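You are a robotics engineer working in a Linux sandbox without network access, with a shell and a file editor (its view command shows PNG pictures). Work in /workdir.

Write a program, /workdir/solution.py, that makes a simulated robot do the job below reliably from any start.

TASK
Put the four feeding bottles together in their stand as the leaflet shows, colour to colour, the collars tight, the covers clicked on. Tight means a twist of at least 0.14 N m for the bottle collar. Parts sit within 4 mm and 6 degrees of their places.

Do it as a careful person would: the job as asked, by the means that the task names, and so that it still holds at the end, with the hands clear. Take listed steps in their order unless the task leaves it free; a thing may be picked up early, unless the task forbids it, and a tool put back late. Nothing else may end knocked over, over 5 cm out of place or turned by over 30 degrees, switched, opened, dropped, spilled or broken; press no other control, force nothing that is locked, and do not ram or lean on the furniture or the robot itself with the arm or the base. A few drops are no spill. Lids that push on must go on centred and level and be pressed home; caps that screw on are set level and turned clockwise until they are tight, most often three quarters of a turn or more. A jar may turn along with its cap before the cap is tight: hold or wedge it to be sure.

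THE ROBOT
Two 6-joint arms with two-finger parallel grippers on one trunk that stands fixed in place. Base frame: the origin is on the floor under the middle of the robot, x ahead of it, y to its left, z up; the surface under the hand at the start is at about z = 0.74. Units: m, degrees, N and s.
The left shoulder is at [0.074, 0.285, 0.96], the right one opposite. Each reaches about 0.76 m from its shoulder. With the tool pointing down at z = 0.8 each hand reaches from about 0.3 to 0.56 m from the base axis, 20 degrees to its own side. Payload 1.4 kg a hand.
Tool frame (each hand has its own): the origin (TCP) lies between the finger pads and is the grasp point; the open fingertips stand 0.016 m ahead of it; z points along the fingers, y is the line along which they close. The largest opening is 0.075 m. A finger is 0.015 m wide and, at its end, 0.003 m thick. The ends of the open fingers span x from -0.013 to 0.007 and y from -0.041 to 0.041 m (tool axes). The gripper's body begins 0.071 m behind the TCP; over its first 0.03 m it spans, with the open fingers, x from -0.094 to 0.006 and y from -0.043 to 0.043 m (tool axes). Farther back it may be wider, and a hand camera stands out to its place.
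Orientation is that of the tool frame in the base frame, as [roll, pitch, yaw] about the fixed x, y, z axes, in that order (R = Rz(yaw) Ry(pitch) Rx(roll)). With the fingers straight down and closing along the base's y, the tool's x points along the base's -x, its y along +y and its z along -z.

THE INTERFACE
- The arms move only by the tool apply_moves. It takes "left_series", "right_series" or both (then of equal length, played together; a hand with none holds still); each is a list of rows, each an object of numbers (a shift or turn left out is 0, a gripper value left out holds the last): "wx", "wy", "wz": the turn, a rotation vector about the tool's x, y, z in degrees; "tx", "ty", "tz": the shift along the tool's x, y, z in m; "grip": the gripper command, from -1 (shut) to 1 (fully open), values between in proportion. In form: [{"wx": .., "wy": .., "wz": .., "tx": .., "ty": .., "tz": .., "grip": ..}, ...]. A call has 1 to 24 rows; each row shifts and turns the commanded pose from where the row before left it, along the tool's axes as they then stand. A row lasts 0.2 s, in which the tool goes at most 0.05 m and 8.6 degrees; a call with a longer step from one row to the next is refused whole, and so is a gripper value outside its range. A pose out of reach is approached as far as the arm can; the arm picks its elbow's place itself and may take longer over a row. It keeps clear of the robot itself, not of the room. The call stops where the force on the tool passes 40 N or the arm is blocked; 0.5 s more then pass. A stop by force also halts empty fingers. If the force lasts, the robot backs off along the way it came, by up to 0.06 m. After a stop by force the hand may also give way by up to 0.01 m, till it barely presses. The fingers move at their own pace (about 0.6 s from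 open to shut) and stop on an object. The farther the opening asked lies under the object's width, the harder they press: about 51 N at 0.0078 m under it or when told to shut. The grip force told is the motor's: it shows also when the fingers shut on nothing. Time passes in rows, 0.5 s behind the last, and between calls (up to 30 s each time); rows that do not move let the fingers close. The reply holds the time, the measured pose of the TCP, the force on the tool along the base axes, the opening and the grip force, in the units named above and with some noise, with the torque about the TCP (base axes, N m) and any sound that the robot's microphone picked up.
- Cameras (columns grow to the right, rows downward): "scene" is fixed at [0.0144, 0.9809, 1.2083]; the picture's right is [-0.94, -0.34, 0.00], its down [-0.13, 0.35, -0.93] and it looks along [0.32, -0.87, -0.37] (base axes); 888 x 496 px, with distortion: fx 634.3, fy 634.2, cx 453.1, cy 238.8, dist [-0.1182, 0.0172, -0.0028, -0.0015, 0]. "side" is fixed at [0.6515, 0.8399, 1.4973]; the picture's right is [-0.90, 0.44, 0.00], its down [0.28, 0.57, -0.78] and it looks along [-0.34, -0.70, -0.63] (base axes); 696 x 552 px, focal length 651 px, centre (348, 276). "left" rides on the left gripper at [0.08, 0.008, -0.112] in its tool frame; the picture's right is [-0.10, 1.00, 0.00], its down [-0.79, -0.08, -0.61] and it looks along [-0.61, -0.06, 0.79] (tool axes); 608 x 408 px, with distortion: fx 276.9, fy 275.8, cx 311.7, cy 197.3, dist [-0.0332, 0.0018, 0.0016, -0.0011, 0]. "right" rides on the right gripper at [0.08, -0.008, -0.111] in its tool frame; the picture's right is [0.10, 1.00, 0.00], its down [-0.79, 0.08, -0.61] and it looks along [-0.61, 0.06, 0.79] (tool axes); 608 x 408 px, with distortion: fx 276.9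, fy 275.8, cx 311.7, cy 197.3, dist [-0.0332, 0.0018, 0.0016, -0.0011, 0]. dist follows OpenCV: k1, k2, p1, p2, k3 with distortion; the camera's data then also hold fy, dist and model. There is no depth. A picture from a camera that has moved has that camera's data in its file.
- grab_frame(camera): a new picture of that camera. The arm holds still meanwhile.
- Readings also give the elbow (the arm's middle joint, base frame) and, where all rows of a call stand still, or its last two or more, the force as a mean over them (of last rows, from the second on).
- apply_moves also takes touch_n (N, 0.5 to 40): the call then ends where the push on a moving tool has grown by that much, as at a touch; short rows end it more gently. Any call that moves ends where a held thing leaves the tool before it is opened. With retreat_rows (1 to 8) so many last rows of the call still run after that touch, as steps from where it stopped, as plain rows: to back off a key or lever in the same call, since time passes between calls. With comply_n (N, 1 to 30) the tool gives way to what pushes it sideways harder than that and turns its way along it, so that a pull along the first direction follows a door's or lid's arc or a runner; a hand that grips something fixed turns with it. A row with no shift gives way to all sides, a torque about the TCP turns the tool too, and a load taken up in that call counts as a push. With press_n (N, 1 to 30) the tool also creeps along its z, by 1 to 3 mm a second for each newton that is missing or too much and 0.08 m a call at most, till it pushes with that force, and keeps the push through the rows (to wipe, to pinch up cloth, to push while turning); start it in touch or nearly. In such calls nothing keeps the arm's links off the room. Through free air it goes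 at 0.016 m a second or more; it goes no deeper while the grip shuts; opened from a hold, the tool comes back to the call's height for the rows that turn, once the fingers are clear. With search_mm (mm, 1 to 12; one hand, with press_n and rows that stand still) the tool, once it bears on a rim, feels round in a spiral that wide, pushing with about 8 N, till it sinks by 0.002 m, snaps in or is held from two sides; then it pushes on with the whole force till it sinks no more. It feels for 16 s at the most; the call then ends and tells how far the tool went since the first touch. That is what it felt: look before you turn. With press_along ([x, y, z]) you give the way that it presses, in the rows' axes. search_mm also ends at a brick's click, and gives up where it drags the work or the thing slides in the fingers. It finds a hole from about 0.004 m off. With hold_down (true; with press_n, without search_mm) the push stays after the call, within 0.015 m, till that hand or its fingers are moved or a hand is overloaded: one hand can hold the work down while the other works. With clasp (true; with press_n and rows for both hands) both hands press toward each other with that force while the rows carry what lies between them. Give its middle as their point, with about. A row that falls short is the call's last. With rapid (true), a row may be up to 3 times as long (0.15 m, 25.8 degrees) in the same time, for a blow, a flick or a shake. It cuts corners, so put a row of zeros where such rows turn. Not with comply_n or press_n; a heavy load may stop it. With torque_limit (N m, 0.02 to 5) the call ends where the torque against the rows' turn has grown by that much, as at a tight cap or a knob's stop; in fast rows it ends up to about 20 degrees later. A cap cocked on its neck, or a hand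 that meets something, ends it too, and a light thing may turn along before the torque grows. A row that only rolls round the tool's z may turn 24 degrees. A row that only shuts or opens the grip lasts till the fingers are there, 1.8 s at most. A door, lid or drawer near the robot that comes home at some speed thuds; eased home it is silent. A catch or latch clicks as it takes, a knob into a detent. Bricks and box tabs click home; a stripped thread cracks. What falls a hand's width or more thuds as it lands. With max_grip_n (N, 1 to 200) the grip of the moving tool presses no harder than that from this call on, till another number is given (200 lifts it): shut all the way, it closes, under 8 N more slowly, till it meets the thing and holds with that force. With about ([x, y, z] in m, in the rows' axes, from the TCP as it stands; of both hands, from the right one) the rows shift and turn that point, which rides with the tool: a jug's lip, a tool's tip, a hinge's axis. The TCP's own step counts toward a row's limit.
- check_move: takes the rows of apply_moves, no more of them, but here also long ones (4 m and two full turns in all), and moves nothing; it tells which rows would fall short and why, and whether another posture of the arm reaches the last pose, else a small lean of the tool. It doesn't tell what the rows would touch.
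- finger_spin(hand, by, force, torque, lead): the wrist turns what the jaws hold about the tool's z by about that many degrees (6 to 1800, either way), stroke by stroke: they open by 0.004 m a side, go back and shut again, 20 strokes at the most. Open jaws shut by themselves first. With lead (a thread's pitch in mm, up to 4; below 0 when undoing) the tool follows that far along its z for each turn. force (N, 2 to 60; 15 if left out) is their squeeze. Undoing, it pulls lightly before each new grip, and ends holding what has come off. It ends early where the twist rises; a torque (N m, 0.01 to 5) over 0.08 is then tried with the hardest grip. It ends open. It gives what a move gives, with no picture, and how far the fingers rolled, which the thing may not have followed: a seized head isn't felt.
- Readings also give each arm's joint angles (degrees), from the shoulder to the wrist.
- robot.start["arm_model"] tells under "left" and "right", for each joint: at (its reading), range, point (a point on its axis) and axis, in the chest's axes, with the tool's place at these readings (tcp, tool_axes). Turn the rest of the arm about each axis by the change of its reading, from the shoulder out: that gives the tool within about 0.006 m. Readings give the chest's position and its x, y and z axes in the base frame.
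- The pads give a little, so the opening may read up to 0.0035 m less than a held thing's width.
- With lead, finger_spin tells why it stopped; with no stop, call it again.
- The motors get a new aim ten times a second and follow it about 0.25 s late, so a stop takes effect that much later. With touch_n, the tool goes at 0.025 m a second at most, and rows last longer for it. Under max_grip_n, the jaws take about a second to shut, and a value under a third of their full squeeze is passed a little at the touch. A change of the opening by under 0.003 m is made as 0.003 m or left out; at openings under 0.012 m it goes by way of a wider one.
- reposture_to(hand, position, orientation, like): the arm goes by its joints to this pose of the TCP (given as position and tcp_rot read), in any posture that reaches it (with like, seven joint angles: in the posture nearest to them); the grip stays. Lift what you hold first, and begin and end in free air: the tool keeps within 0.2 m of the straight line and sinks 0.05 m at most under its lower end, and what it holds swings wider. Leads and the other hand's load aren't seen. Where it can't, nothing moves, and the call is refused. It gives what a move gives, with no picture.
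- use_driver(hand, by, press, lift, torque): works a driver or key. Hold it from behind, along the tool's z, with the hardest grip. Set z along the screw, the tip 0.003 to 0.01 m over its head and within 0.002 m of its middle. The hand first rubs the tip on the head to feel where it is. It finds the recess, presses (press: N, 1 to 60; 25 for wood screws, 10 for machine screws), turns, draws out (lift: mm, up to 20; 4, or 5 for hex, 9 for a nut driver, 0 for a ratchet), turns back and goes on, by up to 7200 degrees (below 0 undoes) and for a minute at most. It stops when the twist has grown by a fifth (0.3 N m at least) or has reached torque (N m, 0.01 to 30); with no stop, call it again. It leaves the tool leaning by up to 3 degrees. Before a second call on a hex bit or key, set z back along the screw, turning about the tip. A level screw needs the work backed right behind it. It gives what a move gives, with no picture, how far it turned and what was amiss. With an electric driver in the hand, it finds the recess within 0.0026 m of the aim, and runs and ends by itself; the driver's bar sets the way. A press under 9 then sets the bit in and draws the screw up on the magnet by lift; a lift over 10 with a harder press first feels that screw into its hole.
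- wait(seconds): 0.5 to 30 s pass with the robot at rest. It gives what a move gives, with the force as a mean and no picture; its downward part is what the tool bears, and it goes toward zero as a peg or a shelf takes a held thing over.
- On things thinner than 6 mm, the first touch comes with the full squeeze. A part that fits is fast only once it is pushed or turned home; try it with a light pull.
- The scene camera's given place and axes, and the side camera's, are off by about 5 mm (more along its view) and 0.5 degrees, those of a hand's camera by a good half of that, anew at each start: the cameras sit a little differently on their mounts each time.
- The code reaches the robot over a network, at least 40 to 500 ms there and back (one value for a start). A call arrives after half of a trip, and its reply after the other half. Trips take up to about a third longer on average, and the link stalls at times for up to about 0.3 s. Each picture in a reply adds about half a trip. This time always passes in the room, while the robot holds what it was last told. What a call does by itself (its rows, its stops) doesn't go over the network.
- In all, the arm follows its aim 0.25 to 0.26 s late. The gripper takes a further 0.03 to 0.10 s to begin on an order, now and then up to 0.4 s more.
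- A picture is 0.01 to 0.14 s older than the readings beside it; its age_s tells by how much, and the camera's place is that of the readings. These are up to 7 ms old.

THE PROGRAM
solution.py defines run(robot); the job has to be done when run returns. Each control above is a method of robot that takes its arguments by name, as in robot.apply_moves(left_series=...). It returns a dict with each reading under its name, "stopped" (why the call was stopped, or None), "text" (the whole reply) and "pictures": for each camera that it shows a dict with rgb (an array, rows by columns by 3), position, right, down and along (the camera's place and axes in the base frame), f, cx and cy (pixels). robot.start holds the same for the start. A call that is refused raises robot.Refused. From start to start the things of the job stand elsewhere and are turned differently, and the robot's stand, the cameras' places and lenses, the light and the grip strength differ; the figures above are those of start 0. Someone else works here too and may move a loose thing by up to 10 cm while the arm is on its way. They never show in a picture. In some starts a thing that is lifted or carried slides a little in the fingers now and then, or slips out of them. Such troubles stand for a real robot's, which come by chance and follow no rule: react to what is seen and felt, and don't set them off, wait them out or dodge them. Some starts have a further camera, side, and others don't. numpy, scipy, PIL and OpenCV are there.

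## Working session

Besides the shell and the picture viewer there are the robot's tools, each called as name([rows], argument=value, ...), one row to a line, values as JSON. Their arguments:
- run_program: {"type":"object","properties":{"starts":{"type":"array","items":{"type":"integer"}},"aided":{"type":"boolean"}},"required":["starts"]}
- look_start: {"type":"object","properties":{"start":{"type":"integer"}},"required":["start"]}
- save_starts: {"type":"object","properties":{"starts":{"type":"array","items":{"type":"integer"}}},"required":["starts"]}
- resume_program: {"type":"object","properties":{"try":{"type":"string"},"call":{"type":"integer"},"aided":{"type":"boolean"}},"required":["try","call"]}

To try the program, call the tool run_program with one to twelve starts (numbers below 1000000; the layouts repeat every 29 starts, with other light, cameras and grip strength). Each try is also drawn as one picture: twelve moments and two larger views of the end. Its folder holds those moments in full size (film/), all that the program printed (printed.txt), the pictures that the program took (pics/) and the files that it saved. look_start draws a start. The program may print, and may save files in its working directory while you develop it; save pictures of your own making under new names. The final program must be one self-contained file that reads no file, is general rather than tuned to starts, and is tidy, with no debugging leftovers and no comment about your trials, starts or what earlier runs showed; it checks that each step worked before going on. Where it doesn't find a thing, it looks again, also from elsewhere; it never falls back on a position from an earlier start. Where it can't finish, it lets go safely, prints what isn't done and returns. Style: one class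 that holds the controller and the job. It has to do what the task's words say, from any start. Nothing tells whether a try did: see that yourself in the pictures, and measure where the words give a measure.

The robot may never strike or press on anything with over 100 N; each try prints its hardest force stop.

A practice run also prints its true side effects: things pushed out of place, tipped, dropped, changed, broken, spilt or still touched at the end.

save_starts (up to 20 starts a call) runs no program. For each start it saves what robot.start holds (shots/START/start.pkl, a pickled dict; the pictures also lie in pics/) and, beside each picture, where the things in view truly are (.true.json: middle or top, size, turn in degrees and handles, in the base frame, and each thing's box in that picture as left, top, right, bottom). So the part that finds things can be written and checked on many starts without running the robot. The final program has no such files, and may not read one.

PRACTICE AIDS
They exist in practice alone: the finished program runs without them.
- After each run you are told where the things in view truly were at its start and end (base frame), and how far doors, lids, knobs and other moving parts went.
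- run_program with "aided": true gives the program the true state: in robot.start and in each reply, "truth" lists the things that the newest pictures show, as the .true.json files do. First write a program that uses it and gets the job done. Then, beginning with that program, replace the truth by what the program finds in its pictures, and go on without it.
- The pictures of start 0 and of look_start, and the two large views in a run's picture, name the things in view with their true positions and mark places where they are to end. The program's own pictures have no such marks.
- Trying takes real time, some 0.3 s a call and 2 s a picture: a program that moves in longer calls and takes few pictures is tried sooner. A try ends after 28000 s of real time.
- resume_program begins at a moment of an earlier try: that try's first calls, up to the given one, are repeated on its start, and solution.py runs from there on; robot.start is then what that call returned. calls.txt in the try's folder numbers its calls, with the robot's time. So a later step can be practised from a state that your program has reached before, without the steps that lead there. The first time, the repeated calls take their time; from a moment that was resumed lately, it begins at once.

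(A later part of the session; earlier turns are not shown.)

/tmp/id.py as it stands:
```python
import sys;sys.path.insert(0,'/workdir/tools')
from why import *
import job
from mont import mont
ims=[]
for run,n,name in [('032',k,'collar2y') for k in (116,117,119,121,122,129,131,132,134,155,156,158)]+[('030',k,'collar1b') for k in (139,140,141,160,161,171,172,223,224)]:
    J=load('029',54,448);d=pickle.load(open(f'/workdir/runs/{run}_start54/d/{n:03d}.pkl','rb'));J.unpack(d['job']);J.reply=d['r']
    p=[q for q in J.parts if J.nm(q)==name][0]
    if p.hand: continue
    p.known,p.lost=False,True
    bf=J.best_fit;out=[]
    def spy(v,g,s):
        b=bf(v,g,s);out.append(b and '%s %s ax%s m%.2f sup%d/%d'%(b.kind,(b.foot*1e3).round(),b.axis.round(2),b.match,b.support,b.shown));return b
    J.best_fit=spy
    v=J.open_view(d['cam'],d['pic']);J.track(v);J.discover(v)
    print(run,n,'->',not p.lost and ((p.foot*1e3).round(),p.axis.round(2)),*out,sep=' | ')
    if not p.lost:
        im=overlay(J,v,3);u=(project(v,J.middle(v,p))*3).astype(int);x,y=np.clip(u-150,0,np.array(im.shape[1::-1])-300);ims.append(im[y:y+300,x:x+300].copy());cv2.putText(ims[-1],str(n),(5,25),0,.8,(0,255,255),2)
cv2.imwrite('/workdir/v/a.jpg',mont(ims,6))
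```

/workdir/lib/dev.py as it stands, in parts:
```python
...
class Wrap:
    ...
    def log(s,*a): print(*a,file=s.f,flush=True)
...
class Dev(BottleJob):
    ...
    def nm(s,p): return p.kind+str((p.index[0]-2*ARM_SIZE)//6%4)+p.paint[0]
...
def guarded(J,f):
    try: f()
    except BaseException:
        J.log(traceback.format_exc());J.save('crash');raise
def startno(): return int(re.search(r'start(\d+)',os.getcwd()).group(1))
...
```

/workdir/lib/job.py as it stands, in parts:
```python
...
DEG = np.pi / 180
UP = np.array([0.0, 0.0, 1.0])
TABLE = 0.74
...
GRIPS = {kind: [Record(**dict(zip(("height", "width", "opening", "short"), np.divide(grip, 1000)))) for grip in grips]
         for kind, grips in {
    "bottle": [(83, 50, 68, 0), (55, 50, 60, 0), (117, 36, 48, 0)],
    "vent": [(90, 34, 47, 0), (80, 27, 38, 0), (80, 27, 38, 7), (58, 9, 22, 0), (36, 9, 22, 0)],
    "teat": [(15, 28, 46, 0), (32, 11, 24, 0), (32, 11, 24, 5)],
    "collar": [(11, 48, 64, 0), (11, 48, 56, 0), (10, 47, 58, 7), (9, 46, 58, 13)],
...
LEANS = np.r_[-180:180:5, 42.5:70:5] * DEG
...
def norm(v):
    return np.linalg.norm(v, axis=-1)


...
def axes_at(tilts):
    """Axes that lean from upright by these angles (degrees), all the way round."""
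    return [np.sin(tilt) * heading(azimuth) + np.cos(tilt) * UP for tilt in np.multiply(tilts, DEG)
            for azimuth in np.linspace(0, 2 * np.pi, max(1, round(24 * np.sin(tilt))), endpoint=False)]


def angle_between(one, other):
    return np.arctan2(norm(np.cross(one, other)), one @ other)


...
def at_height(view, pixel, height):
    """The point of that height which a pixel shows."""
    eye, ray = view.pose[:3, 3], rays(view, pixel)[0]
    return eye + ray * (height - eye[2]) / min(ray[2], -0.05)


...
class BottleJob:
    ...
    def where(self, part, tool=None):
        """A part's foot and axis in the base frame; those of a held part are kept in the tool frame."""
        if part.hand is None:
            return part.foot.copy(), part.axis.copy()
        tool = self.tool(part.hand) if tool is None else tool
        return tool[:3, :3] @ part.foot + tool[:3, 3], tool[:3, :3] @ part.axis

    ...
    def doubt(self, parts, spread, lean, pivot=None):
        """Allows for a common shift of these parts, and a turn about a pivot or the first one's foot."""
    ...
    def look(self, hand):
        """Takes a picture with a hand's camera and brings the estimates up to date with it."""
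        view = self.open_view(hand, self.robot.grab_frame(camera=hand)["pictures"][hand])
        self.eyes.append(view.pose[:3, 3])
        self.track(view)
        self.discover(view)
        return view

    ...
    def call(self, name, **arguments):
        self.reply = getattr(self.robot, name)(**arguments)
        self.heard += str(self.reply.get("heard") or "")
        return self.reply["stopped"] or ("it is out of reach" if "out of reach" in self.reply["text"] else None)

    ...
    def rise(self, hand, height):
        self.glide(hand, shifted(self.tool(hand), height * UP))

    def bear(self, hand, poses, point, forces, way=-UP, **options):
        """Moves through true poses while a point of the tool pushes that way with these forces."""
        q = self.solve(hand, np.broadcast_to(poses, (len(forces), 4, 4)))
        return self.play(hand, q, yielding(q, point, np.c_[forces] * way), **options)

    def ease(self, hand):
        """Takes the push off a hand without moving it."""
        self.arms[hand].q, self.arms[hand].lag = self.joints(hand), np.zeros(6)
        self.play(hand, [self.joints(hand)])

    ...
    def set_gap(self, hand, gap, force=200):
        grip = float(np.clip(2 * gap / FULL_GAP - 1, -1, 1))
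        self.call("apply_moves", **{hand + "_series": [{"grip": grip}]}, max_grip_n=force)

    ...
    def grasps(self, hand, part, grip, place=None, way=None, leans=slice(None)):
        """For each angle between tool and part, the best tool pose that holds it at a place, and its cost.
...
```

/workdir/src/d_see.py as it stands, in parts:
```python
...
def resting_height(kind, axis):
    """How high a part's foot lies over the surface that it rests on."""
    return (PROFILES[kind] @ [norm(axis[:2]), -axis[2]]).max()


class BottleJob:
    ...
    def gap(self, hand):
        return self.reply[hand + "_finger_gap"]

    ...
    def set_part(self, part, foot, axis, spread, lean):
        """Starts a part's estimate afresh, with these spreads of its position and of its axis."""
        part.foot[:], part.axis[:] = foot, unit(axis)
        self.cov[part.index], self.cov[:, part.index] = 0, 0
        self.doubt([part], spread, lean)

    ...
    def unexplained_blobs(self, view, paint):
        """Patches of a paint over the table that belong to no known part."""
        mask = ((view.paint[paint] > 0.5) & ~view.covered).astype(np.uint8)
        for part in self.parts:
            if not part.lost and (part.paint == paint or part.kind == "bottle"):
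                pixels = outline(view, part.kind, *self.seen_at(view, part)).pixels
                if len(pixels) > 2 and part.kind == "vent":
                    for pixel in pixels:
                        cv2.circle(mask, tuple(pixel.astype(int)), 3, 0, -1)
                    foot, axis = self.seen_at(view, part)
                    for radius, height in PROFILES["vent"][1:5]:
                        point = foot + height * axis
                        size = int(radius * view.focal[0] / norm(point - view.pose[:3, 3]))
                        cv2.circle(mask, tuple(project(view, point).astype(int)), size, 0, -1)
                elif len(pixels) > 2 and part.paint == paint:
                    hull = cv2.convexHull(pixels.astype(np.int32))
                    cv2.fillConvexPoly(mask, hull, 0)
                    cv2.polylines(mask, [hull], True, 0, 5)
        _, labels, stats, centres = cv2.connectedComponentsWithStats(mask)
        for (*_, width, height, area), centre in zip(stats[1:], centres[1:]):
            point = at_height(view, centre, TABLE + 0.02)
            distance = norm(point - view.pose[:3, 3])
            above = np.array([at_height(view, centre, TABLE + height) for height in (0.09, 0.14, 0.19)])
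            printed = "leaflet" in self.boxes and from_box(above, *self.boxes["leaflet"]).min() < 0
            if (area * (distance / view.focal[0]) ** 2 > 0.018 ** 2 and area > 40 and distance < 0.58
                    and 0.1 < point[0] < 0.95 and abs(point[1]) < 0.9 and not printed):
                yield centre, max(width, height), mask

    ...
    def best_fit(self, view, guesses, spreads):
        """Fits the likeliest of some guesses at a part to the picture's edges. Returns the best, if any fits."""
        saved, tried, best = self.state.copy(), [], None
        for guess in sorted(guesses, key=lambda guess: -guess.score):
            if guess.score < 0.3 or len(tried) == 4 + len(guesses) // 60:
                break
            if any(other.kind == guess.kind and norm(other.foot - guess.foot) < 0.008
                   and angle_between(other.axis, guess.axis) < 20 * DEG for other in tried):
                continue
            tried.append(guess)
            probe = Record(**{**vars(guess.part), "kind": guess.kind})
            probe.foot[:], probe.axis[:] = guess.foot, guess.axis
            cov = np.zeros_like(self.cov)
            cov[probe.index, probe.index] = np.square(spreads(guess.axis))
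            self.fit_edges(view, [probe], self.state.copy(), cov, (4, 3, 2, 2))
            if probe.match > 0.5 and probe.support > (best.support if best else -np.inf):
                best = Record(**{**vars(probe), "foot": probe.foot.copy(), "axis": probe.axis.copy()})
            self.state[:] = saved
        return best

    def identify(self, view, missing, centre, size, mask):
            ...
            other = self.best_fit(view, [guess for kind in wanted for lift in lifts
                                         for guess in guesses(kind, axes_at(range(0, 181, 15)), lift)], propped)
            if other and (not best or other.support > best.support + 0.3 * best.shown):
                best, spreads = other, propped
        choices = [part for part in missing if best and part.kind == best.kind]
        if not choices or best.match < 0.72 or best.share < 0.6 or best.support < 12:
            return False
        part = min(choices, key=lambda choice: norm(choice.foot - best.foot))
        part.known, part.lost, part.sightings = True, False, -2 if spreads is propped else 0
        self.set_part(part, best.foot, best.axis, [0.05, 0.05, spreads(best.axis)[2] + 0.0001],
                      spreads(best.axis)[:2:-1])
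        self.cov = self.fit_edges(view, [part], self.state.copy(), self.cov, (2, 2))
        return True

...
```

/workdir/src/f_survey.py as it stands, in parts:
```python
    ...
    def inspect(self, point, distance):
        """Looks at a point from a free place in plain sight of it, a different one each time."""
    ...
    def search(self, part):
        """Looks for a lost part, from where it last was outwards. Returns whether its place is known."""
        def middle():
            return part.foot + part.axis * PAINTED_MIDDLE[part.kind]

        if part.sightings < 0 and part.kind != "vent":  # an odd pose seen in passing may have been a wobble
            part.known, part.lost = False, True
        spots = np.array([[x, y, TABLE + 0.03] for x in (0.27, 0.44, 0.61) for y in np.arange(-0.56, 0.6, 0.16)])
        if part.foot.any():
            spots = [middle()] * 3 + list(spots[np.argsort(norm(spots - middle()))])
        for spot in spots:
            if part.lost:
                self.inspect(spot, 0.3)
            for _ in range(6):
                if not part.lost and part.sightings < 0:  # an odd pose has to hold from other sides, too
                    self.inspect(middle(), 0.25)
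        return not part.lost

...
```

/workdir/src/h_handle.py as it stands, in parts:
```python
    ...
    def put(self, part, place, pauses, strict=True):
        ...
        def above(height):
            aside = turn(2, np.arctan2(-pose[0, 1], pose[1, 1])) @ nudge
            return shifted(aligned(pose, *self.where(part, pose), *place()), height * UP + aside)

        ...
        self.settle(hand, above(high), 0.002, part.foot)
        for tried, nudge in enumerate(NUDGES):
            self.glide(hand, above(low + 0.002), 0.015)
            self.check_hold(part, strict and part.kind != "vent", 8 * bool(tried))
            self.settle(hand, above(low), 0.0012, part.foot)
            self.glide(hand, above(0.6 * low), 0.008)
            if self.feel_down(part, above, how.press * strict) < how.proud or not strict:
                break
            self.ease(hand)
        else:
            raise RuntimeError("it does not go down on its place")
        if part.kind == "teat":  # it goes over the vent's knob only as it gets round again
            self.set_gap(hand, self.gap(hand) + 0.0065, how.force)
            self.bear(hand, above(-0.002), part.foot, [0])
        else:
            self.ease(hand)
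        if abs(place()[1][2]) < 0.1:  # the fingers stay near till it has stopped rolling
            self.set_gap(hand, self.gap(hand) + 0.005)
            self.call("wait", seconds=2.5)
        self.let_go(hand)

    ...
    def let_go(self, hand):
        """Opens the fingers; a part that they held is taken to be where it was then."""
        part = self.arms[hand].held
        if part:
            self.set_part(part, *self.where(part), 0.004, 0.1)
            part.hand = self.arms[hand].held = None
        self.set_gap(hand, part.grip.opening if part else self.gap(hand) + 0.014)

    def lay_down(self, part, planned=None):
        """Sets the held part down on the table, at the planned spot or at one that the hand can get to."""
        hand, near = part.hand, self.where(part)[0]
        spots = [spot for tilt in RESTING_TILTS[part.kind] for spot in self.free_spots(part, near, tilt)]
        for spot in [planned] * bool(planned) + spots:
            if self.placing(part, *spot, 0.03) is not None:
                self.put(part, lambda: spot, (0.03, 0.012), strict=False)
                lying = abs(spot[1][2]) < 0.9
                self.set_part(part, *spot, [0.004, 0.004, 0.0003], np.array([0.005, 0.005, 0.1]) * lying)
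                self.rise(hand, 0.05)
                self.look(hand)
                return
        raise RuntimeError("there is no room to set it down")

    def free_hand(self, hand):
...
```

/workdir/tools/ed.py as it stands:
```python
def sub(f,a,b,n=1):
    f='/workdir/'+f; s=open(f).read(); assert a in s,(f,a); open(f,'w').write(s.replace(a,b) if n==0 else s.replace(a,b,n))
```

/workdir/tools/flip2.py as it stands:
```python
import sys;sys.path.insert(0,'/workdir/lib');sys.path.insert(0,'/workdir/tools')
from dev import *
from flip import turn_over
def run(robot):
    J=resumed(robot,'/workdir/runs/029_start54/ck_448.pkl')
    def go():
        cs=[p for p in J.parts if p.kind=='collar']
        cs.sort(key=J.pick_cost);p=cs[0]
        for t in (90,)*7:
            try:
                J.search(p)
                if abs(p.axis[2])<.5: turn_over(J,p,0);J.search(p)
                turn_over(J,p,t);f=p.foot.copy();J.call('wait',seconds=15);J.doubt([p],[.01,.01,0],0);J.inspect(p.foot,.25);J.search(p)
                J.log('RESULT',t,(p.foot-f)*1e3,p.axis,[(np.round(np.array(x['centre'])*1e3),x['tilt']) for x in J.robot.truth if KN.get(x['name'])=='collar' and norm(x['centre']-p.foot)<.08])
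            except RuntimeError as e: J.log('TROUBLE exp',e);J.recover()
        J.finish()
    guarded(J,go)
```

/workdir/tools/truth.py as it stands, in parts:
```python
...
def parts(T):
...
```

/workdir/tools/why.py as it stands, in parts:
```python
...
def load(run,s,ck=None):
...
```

View /workdir/v/a.jpg

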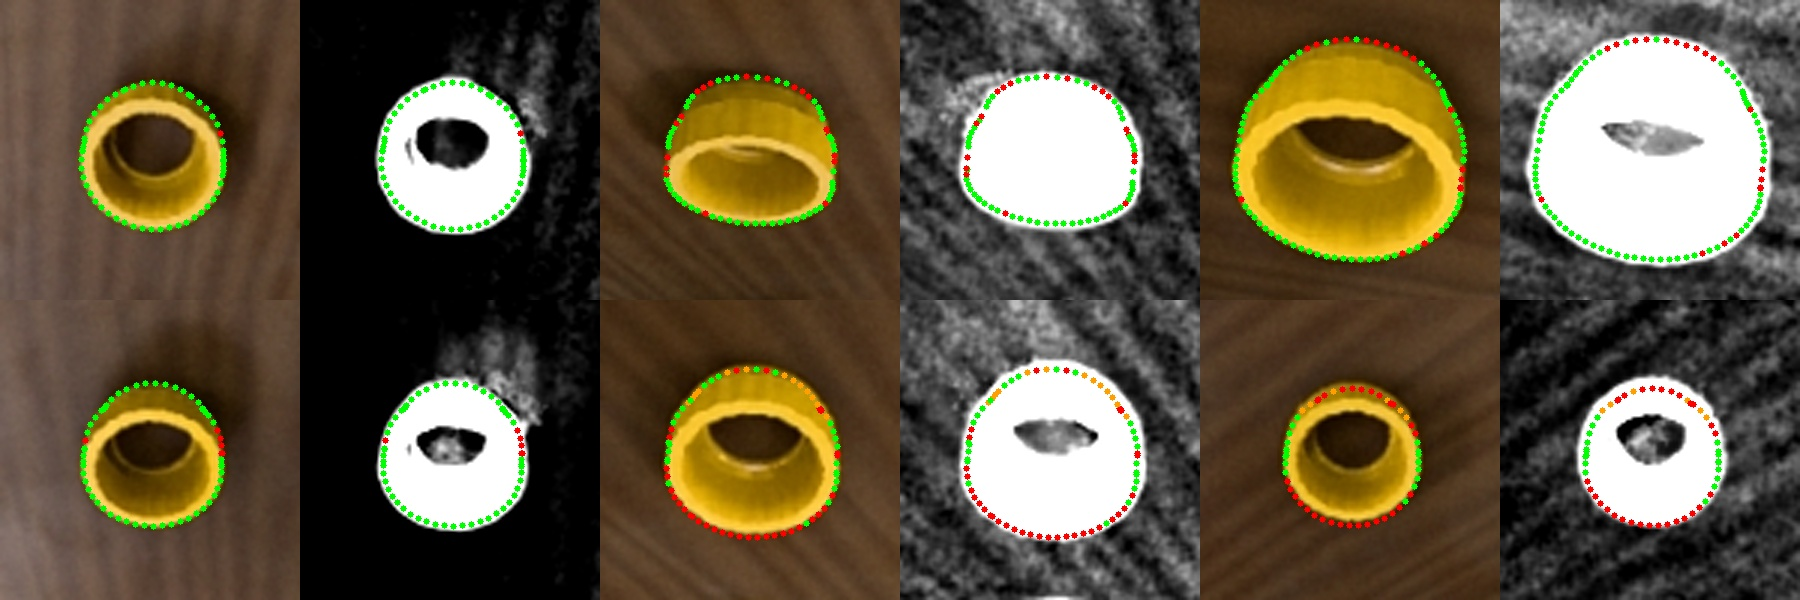

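```bash
cd /workdir; cat > /tmp/e5.py <<'EOF'
import sys;sys.path.insert(0,'/workdir/tools')
from ed import sub
sub('src/h_handle.py','''        if abs(place()[1][2]) < 0.1:  # the fingers stay near till it has stopped rolling
            self.set_gap(hand, self.gap(hand) + 0.005)
            self.call("wait", seconds=2.5)
''','')
sub('src/d_see.py','''        for guess in sorted(guesses, key=lambda guess: -guess.score):
            if guess.score < 0.3 or len(tried) == 4 + len(guesses) // 60:
                break
            if any(other.kind == guess.kind and norm(other.foot - guess.foot) < 0.008
                   and angle_between(other.axis, guess.axis) < 20 * DEG for other in tried):
                continue
''','''        for guess in sorted(guesses, key=lambda guess: -guess.score):
            if guess.score < 0.3 or len(tried) >= 4 + len(guesses) // 60 and abs(guess.axis[2]) < 0.999:
                continue
            if any(other.kind == guess.kind and norm(other.foot - guess.foot) < 0.008
                   and angle_between(other.axis, guess.axis) < 20 * DEG for other in tried):
                continue
''')
sub('src/d_see.py','''        _, labels, stats, centres = cv2.connectedComponentsWithStats(mask)
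        for (*_, width, height, area), centre in zip(stats[1:], centres[1:]):
            point = at_height(view, centre, TABLE + 0.02)
''','''        _, _, stats, centres = cv2.connectedComponentsWithStats(mask)
        for (*_, width, height, area), centre in sorted(zip(stats[1:], centres[1:]),
                                                        key=lambda blob: norm(blob[1] - view.centre)):
            point = at_height(view, centre, TABLE + 0.02)
''')
sub('src/d_see.py','''True, False, -2 if spreads is propped else 0''','''True, False, -2 if spreads is propped else -self.surveyed''')
sub('src/f_survey.py','''        if part.sightings < 0 and part.kind != "vent":''','''        if part.sightings < -1 and part.kind != "vent":''')
sub('src/f_survey.py','''                if not part.lost and part.sightings < 0:  # an odd pose has to hold from other sides, too
                    self.inspect(middle(), 0.25)
''','''                if not part.lost and part.sightings < 0:  # a late find has to hold from other sides, too
                    self.inspect(middle(), 0.25)
            part.lost |= part.sightings < 0
''')
EOF
python3 /tmp/e5.py; tools/build.sh; python3 /tmp/id.py 2>&1 | sed -E 's/ +/ /g; s/array//g' | cut -c1-250
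cat > /tmp/t2.py <<'EOF'
import sys;sys.path.insert(0,'/workdir/tools')
from why import *
J=load('029',54,448);p=[q for q in J.parts if J.nm(q)=='collar2y'][0]
J.set_part(p,[.38,-.34,.761],-UP,.001,0)
for g in GRIPS['collar']+[Record(height=.005,width=.048,opening=.06,short=0)]:
  poses,cost=J.grasps('right',p,g);print('grip',g.height,g.short,'pick leans',(LEANS[cost<10]/DEG).round())
  for tilt in (55,50):
    for lift in (.02,.03,.04,.05,.06):
        best=np.inf
        for ax in axes_at([tilt])[::2]:
            t=cost+J.grasps('right',p,g,(np.array([.38,-.34,TABLE+lift+resting_height('collar',ax)]),ax),.03*UP,np.isfinite(cost))[1]
            if t.min()<best: best,l=t.min(),LEANS[t.argmin()]/DEG
        print('  ',tilt,lift,round(best,1),np.isfinite(best) and l,end=';')
    print()
EOF
python3 /tmp/t2.py
```

```text
032 | 116 | -> | False | None | None | None | None | None | None
032 | 117 | -> | (([ 323., -303., 758.]), ([ 0.04, -0.81, -0.58])) | collar [ 325. -299. 762.] ax[-0.26 -0.96 -0.07] m0.71 sup9/66 | collar [ 323. -303. 759.] ax[ 0.04 -0.81 -0.58] m0.97 sup56/62
032 | 119 | -> | False | None | None | None | None | None | None | None | None
032 | 121 | -> | (([ 323., -309., 761.]), ([ 0., 0., -1.])) | collar [ 323. -309. 761.] ax[ 0. 0. -1.] m0.97 sup57/63
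032 | 122 | -> | False | None | None | None | None | None | None | None | None | None | None
032 | 129 | -> | False | None | None | None | None
032 | 131 | -> | (([ 427., -431., 761.]), ([ 0., 0., -1.])) | collar [ 427. -431. 761.] ax[ 0. 0. -1.] m0.90 sup44/62
032 | 132 | -> | False | None | None
032 | 134 | -> | (([ 264., -888., 767.]), ([ 1. , -0.06, 0. ])) | None | None | collar [ 264. -891. 765.] ax[ 1. -0.06 0. ] m0.80 sup17/41 | collar [ 264. -882. 770.] ax[ 1. -0.06 0.01] m0.80 sup16/40
032 | 155 | -> | (([ 428., -431., 761.]), ([ 0., 0., -1.])) | collar [ 428. -431. 761.] ax[ 0. 0. -1.] m0.93 sup46/58
032 | 156 | -> | False | None | None | None | None
032 | 158 | -> | (([ 428., -431., 761.]), ([ 0., 0., -1.])) | collar [ 428. -431. 761.] ax[ 0. 0. -1.] m0.90 sup28/40
030 | 139 | -> | (([ 358., -549., 761.]), ([ 0., 0., -1.])) | collar [ 358. -549. 761.] ax[ 0. 0. -1.] m1.00 sup80/80 | None | None | None | None
030 | 140 | -> | (([ 359., -559., 738.]), ([ 0.57, -0.07, -0.82])) | collar [ 362. -554. 754.] ax[-0.73 0.68 0.1 ] m0.51 sup-48/99 | collar [ 358. -558. 741.] ax[ 0.62 -0.03 -0.78] m0.80 sup24/60 | None | None | None | None
030 | 141 | -> | (([ 358., -550., 761.]), ([ 0., 0., -1.])) | collar [ 358. -550. 761.] ax[ 0. 0. -1.] m0.91 sup53/74 | None | None | ring [ 421. -130. 740.] ax[0. 0. 1.] m0.87 sup9/15
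030 | 171 | -> | (([359., 353., 761.]), ([ 0., 0., -1.])) | collar [359. 354. 761.] ax[ 0. 0. -1.] m0.88 sup59/92
030 | 172 | -> | False | None | None
030 | 223 | -> | False | None | collar [401. 314. 758.] ax[ 0.71 -0.31 -0.63] m0.64 sup-8/91
030 | 224 | -> | (([406., 313., 761.]), ([ 0., 0., -1.])) | collar [406. 313. 761.] ax[ 0. 0. -1.] m0.85 sup35/62
grip 0.011 0.0 pick leans [-180. -175. -170. -165. -160. -155. -150. -145. -140. -135. -130.  140.  145.  150.  155.  160.  165.  170.  175.]
   55 0.02 inf False;   55 0.03 inf False;   55 0.04 inf False;   55 0.05 inf False;   55 0.06 6.7 -130.0;
   50 0.02 inf False;   50 0.03 inf False;   50 0.04 inf False;   50 0.05 inf False;   50 0.06 inf False;
grip 0.011 0.0 pick leans [-180. -175. -170. -165. -160. -155. -150. -145. -140. -135. -130.  140.  145.  150.  155.  160.  165.  170.  175.]
   55 0.02 inf False;   55 0.03 inf False;   55 0.04 inf False;   55 0.05 inf False;   55 0.06 7.1 -130.0;
   50 0.02 inf False;   50 0.03 inf False;   50 0.04 inf False;   50 0.05 inf False;   50 0.06 inf False;
grip 0.01 0.007 pick leans [-180. -175. -170. -165. -160. -155. -150. -145. -140. -135. -130.  140.  145.  150.  155.  160.  165.  170.  175.]
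   55 0.02 inf False;   55 0.03 inf False;   55 0.04 inf False;   55 0.05 28.3 -125.00000000000001;   55 0.06 6.0 -130.0;
   50 0.02 inf False;   50 0.03 inf False;   50 0.04 inf False;   50 0.05 inf False;   50 0.06 52.4 -125.00000000000001;
grip 0.009 0.013 pick leans [-180. -175. -170. -165. -160. -155. -150. -145. -140. -135. -130. -125.  135.  140.  145.  150.  155.  160.  165.  170.  175.]
   55 0.02 inf False;   55 0.03 inf False;   55 0.04 inf False;   55 0.05 5.3 -125.00000000000001;   55 0.06 4.1 -125.00000000000001;
   50 0.02 inf False;   50 0.03 inf False;   50 0.04 inf False;   50 0.05 inf False;   50 0.06 inf False;
grip 0.005 0 pick leans [-180. -175. -170. -165. -160. -155. -150. -145. -140. -135. -130.  140.  145.  150.  155.  160.  165.  170.  175.]
   55 0.02 inf False;   55 0.03 inf False;   55 0.04 inf False;   55 0.05 51.7 -125.00000000000001;   55 0.06 26.5 -125.00000000000001;
   50 0.02 inf False;   50 0.03 inf False;   50 0.04 inf False;   50 0.05 inf False;   50 0.06 inf False;
```

```bash
cd /workdir; cat > /tmp/e6.py <<'EOF'
import sys;sys.path.insert(0,'/workdir/tools')
from ed import sub
sub('src/h_handle.py','''        else:
            self.ease(hand)
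        self.let_go(hand)
''','''        elif part.kind == "collar" and abs(place()[1][2]) < 0.1:  # on its side, it topples unless it is quite flat
            self.set_gap(hand, 0, 1.5)
            self.bear(hand, above(-0.006), part.foot, [1, 2])
        else:
            self.ease(hand)
        self.let_go(hand)
''')
sub('src/h_handle.py','''                self.rise(hand, 0.05)
                self.look(hand)
                return
''','''                self.rise(hand, 0.05)
                self.look(hand)
                part.lost |= lying and part.match < 0.6
                return
''')
sub('tools/flip2.py','''J.call('wait',seconds=15);J.doubt([p],[.01,.01,0],0);''','''J.call('wait',seconds=3);''')
EOF
python3 /tmp/e6.py; tools/build.sh; cp tools/flip2.py solution.py
```

```text
(no output)
```

resume_program(try="029_start54", call=448, aided=true)

```text
start 54: the program ran to its end; ended at 1043 s after 358 calls; force stops 0; side effects: none; picture: runs/033_start54/film.png
truly, at the start (base frame, m): bottle stand middle [0.426, 0.0, 0.758], turned -90.0 degrees; feeding bottle middle [0.45, 0.281, 0.802], turned 106.0 degrees; vent tube middle [0.575, 0.14, 0.751], turned 86.0 degrees; latex teat middle [0.515, 0.075, 0.76], turned 179.0 degrees; feeding bottle middle [0.582, 0.274, 0.802], turned -105.0 degrees; vent tube middle [0.315, 0.212, 0.751], turned 175.0 degrees; latex teat middle [0.261, -0.239, 0.76], turned -38.0 degrees; feeding bottle middle [0.232, 0.336, 0.802], turned 80.0 degrees; vent tube middle [0.3, 0.131, 0.751], turned 12.0 degrees; latex teat middle [0.328, -0.037, 0.76], turned 142.0 degrees; feeding bottle middle [0.428, 0.433, 0.802], turned 61.0 degrees; vent tube middle [0.274, 0.196, 0.755], turned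 -9.0 degrees; latex teat middle [0.34, -0.206, 0.76], turned -62.0 degrees; bottle collar middle [0.232, -0.032, 0.75], turned -72.0 degrees; teat cover middle [0.578, -0.132, 0.765], turned -93.0 degrees; bottle collar middle [0.383, -0.559, 0.75], turned 48.0 degrees
truly, at the end (base frame, m): bottle stand middle [0.426, 0.004, 0.758], turned -90.0 degrees; feeding bottle middle [0.43, 0.14, 0.81], turned 86.0 degrees; vent tube middle [0.43, -0.132, 0.831], turned 72.0 degrees; latex teat middle [0.432, 0.14, 0.894], turned -129.0 degrees; feeding bottle middle [0.43, 0.049, 0.81], turned -155.0 degrees; vent tube middle [0.43, -0.042, 0.831], turned 45.0 degrees; latex teat middle [0.431, -0.133, 0.894], turned -157.0 degrees; feeding bottle middle [0.43, -0.042, 0.81], turned 90.0 degrees; vent tube middle [0.43, 0.049, 0.831], turned 97.0 degrees; latex teat middle [0.43, 0.048, 0.894], turned 161.0 degrees; feeding bottle middle [0.431, -0.132, 0.81], turned -9.0 degrees; vent tube middle [0.431, 0.14, 0.831], turned 5.0 degrees; latex teat middle [0.431, -0.041, 0.894], turned -41.0 degrees; bottle collar middle [0.232, -0.032, 0.75], turned -72.0 degrees; teat cover middle [0.578, -0.132, 0.765], turned -93.0 degrees; bottle collar middle [0.383, -0.559, 0.75], turned 48.0 degrees
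Not done: a pink collar, a blue collar, a yellow collar, a green collar, a pink cover, a blue cover, a yellow cover, a green cover.
```

```bash
cd /workdir; grep "RESULT\|TROUBLE\|LETGO\|LOST\|FOUND" runs/033_start54/log.txt | sed -E 's/ +/ /g; s/array//g; s/look ([0-9]+) .* (FOUND|LOST)/look \1 \2/' | cut -c1-150; grep -B9 -A3 LETGO runs/033_start54/log.txt | head -14 | cut -c1-170
```

```text
 LETGO collar2y [-136.97 -233.35 -103.61] [ 70.87 -70.55 -0.1 ]
RESULT 90 [-0.12 0.08 -0.12] [ 0.7 -0.72 -0. ] []
 LETGO collar2y [ 148.15 -447.27 -122.81] [-0.92 0.46 99.99]
 LETGO collar2y [ 123.32 -439.2 -102.07] [-70.68 -70.74 -0.88]
RESULT 90 [-0.04 -0.29 0.19] [-0.7 -0.71 0. ] []
 LETGO collar2y [ 119.54 -448.42 -122.65] [-1.72 -0.11 99.99]
 LETGO collar2y [ 125.14 -440.6 -101.1 ] [-70.66 -70.75 -0.97]
RESULT 90 [-0.02 0.03 -0.03] [-0.7 -0.72 0. ] []
 LETGO collar2y [ 118.04 -447.77 -122.49] [-1.22 0.27 99.99]
 LETGO collar2y [ 126.1 -440.93 -101.8 ] [-70.95 -70.47 -0.83]
RESULT 90 [-0.07 -0.49 0.17] [-0.69 -0.72 -0.01] []
 LETGO collar2y [ 147.99 -479.55 -122.82] [ -0.68 0.15 100. ]
 LETGO collar2y [ 126.36 -413.16 -104.11] [-71.24 -70.17 0.75]
RESULT 90 [-0.12 -0.2 0.16] [-0.71 -0.7 0. ] []
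 LETGO collar2y [ 151.33 -480.1 -123.02] [-1.59 0.28 99.99]
 LETGO collar2y [ 127.55 -413.48 -100.51] [-70.62 -70.8 -0.64]
RESULT 90 [0.15 0.03 0.12] [-0.7 -0.72 -0. ] []
 LETGO collar2y [ 152.03 -480.11 -122.47] [-1.19 0.79 99.99]
 LETGO collar2y [ 126.26 -411.27 -102.18] [-70.64 -70.78 -0.57]
RESULT 90 [0.12 0.03 0.05] [ 0. 0. -1.] []
  look 114 #464 right riny100 ring98 botg100 coly87
 HOLD collar2y [12.18 -0.07 15.61] [-80.01   0.23 -59.99] m0.87 s0.75 g46.9 
  #465 641.9 right_series=1 [0.3033, -0.2864, 0.774] [171.9, -36.8, 142.6] F[2.9, -1.0, -1.7] T[0.04, 0.09, -0.05] g46.9/24
  #466 642.7 right_series=1 [0.303, -0.286, 0.769] [171.9, -37.0, 142.6] F[-0.8, 1.2, 0.4] T[-0.02, 0.0, -0.01] g46.9/24
  #467 643.5 right_series=1 [0.3039, -0.2864, 0.7662] [172.0, -36.8, 142.5] F[2.5, -0.7, -0.4] T[0.06, 0.01, -0.01] g46.9/24
  #468 644.3 right_series=1 [0.3037, -0.2863, 0.766] [172.0, -36.9, 142.5] F[-0.9, 0.1, 1.4] T[-0.01, -0.03, 0.03] g46.9/24
 DOWN collar2y -1.9 [-0.17 -0.35  1.88]
  #469 645.6 right_series=1 max_grip_n=1.5 [0.3037, -0.2862, 0.766] [172.0, -36.9, 142.5] F[-0.9, 0.3, 2.5] T[-0.03, 0.0, 0.07] g47.3/6
  #470 647.2 right_series=2 [0.3033, -0.2889, 0.7629] [172.5, -36.8, 142.3] F[-2.1, 1.3, 3.0] T[-0.02, 0.05, 0.0] g46.9/2
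 LETGO collar2y [-136.97 -233.35 -103.61] [ 70.87 -70.55  -0.1 ]
  #471 648.2 right_series=1 max_grip_n=200 [0.3048, -0.2899, 0.7592] [172.6, -36.1, 142.5] F[1.0, -0.3, 2.1] T[-0.09, 0.06, 0.03] g63.9/0
  #472 649.4 right_series=3 [0.3068, -0.2897, 0.8102] [172.6, -35.9, 142.4] F[2.3, -2.0, -1.0] T[-0.02, -0.05, 0.02] g63.9/0
  look 115 #473 right riny100 ring100 botg89 coly96 covp95
--
```

```bash
cd /workdir; awk 'length>120{print FILENAME":"FNR": "$0}' src/*.py; cat > tools/drop.py <<'EOF'
import sys;sys.path.insert(0,'/workdir/lib')
from dev import *
class Drop(Dev):
    cap=4500
    def __init__(s,r): super().__init__(r);s.rng=np.random.default_rng(startno());s.seen=set()
    def go(s,hand,path):
        p=s.arms[hand].held
        if p and len(path)>7 and s.nm(p) not in s.seen:
            s.seen.add(s.nm(p))
            if s.rng.random()<.45:
                super().go(hand,path[:s.rng.integers(2,len(path)+1)])
                s.log('DROP',s.nm(p),s.where(p)[0]*1e3,s.where(p)[1]);s.set_gap(hand,s.gap(hand)+.014);s.set_gap(hand,0,10)
                raise RuntimeError('test drop')
        super().go(hand,path)
def run(robot):
    J=Drop(robot)
    guarded(J,J.run);J.log('END t %.0f cpu %.0f pics %d calls %d'%(J.robot.t,time.process_time(),J.npic,J.robot.n),'not done',[J.nm(p) for p in J.parts[4:] if not p.done])
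EOF
```

```text
src/i_job.py:130:                 cost = self.bearing_costs(hand, shifted(poses, top()), 0.04 * UP, 0, FINGERTIP, 20 * (out - UP), [cover])
src/i_job.py:175:         return norm((part.foot + np.linspace(0, PROFILES[part.kind][-1, 1], 7)[:, None] * part.axis - point)[:, :2]).min()
src/i_job.py:179:         self.doubt([*filter(self.in_stand, self.parts)], scale * np.array([0.0005, 0.0005, 0]), [0, 0, 0.004 * scale], ring.foot)
```

```bash
cd /workdir && ls && wc -l src/*.py && awk 'length>120 {print FILENAME": "FNR": "length}' src/*.py && cat tools/drop.py && cat tools/build.sh && cat tools/ed.py
```

```text
cal1.pkl
cal2.pkl
cal_0.pkl
cal_3.pkl
cal_8.pkl
lib
pics
runs
shots
solution.py
src
start0
tools
v
  123 src/a_head.py
  210 src/b_geom.py
  176 src/c_vis.py
  388 src/d_see.py
  214 src/e_move.py
  133 src/f_survey.py
  102 src/g_plan.py
  157 src/h_handle.py
  315 src/i_job.py
 1818 total
src/i_job.py: 130: 121
src/i_job.py: 175: 122
src/i_job.py: 179: 129
import sys;sys.path.insert(0,'/workdir/lib')
from dev import *
class Drop(Dev):
    cap=4500
    def __init__(s,r): super().__init__(r);s.rng=np.random.default_rng(startno());s.seen=set()
    def go(s,hand,path):
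        p=s.arms[hand].held
        if p and len(path)>7 and s.nm(p) not in s.seen:
            s.seen.add(s.nm(p))
            if s.rng.random()<.45:
                super().go(hand,path[:s.rng.integers(2,len(path)+1)])
                s.log('DROP',s.nm(p),s.where(p)[0]*1e3,s.where(p)[1]);s.set_gap(hand,s.gap(hand)+.014);s.set_gap(hand,0,10)
                raise RuntimeError('test drop')
        super().go(hand,path)
def run(robot):
    J=Drop(robot)
    guarded(J,J.run);J.log('END t %.0f cpu %.0f pics %d calls %d'%(J.robot.t,time.process_time(),J.npic,J.robot.n),'not done',[J.nm(p) for p in J.parts[4:] if not p.done])
#!/bin/bash
cat /workdir/src/[a-z]_*.py > /workdir/lib/job.py
def sub(f,a,b,n=1):
    f='/workdir/'+f; s=open(f).read(); assert a in s,(f,a); open(f,'w').write(s.replace(a,b) if n==0 else s.replace(a,b,n))
```

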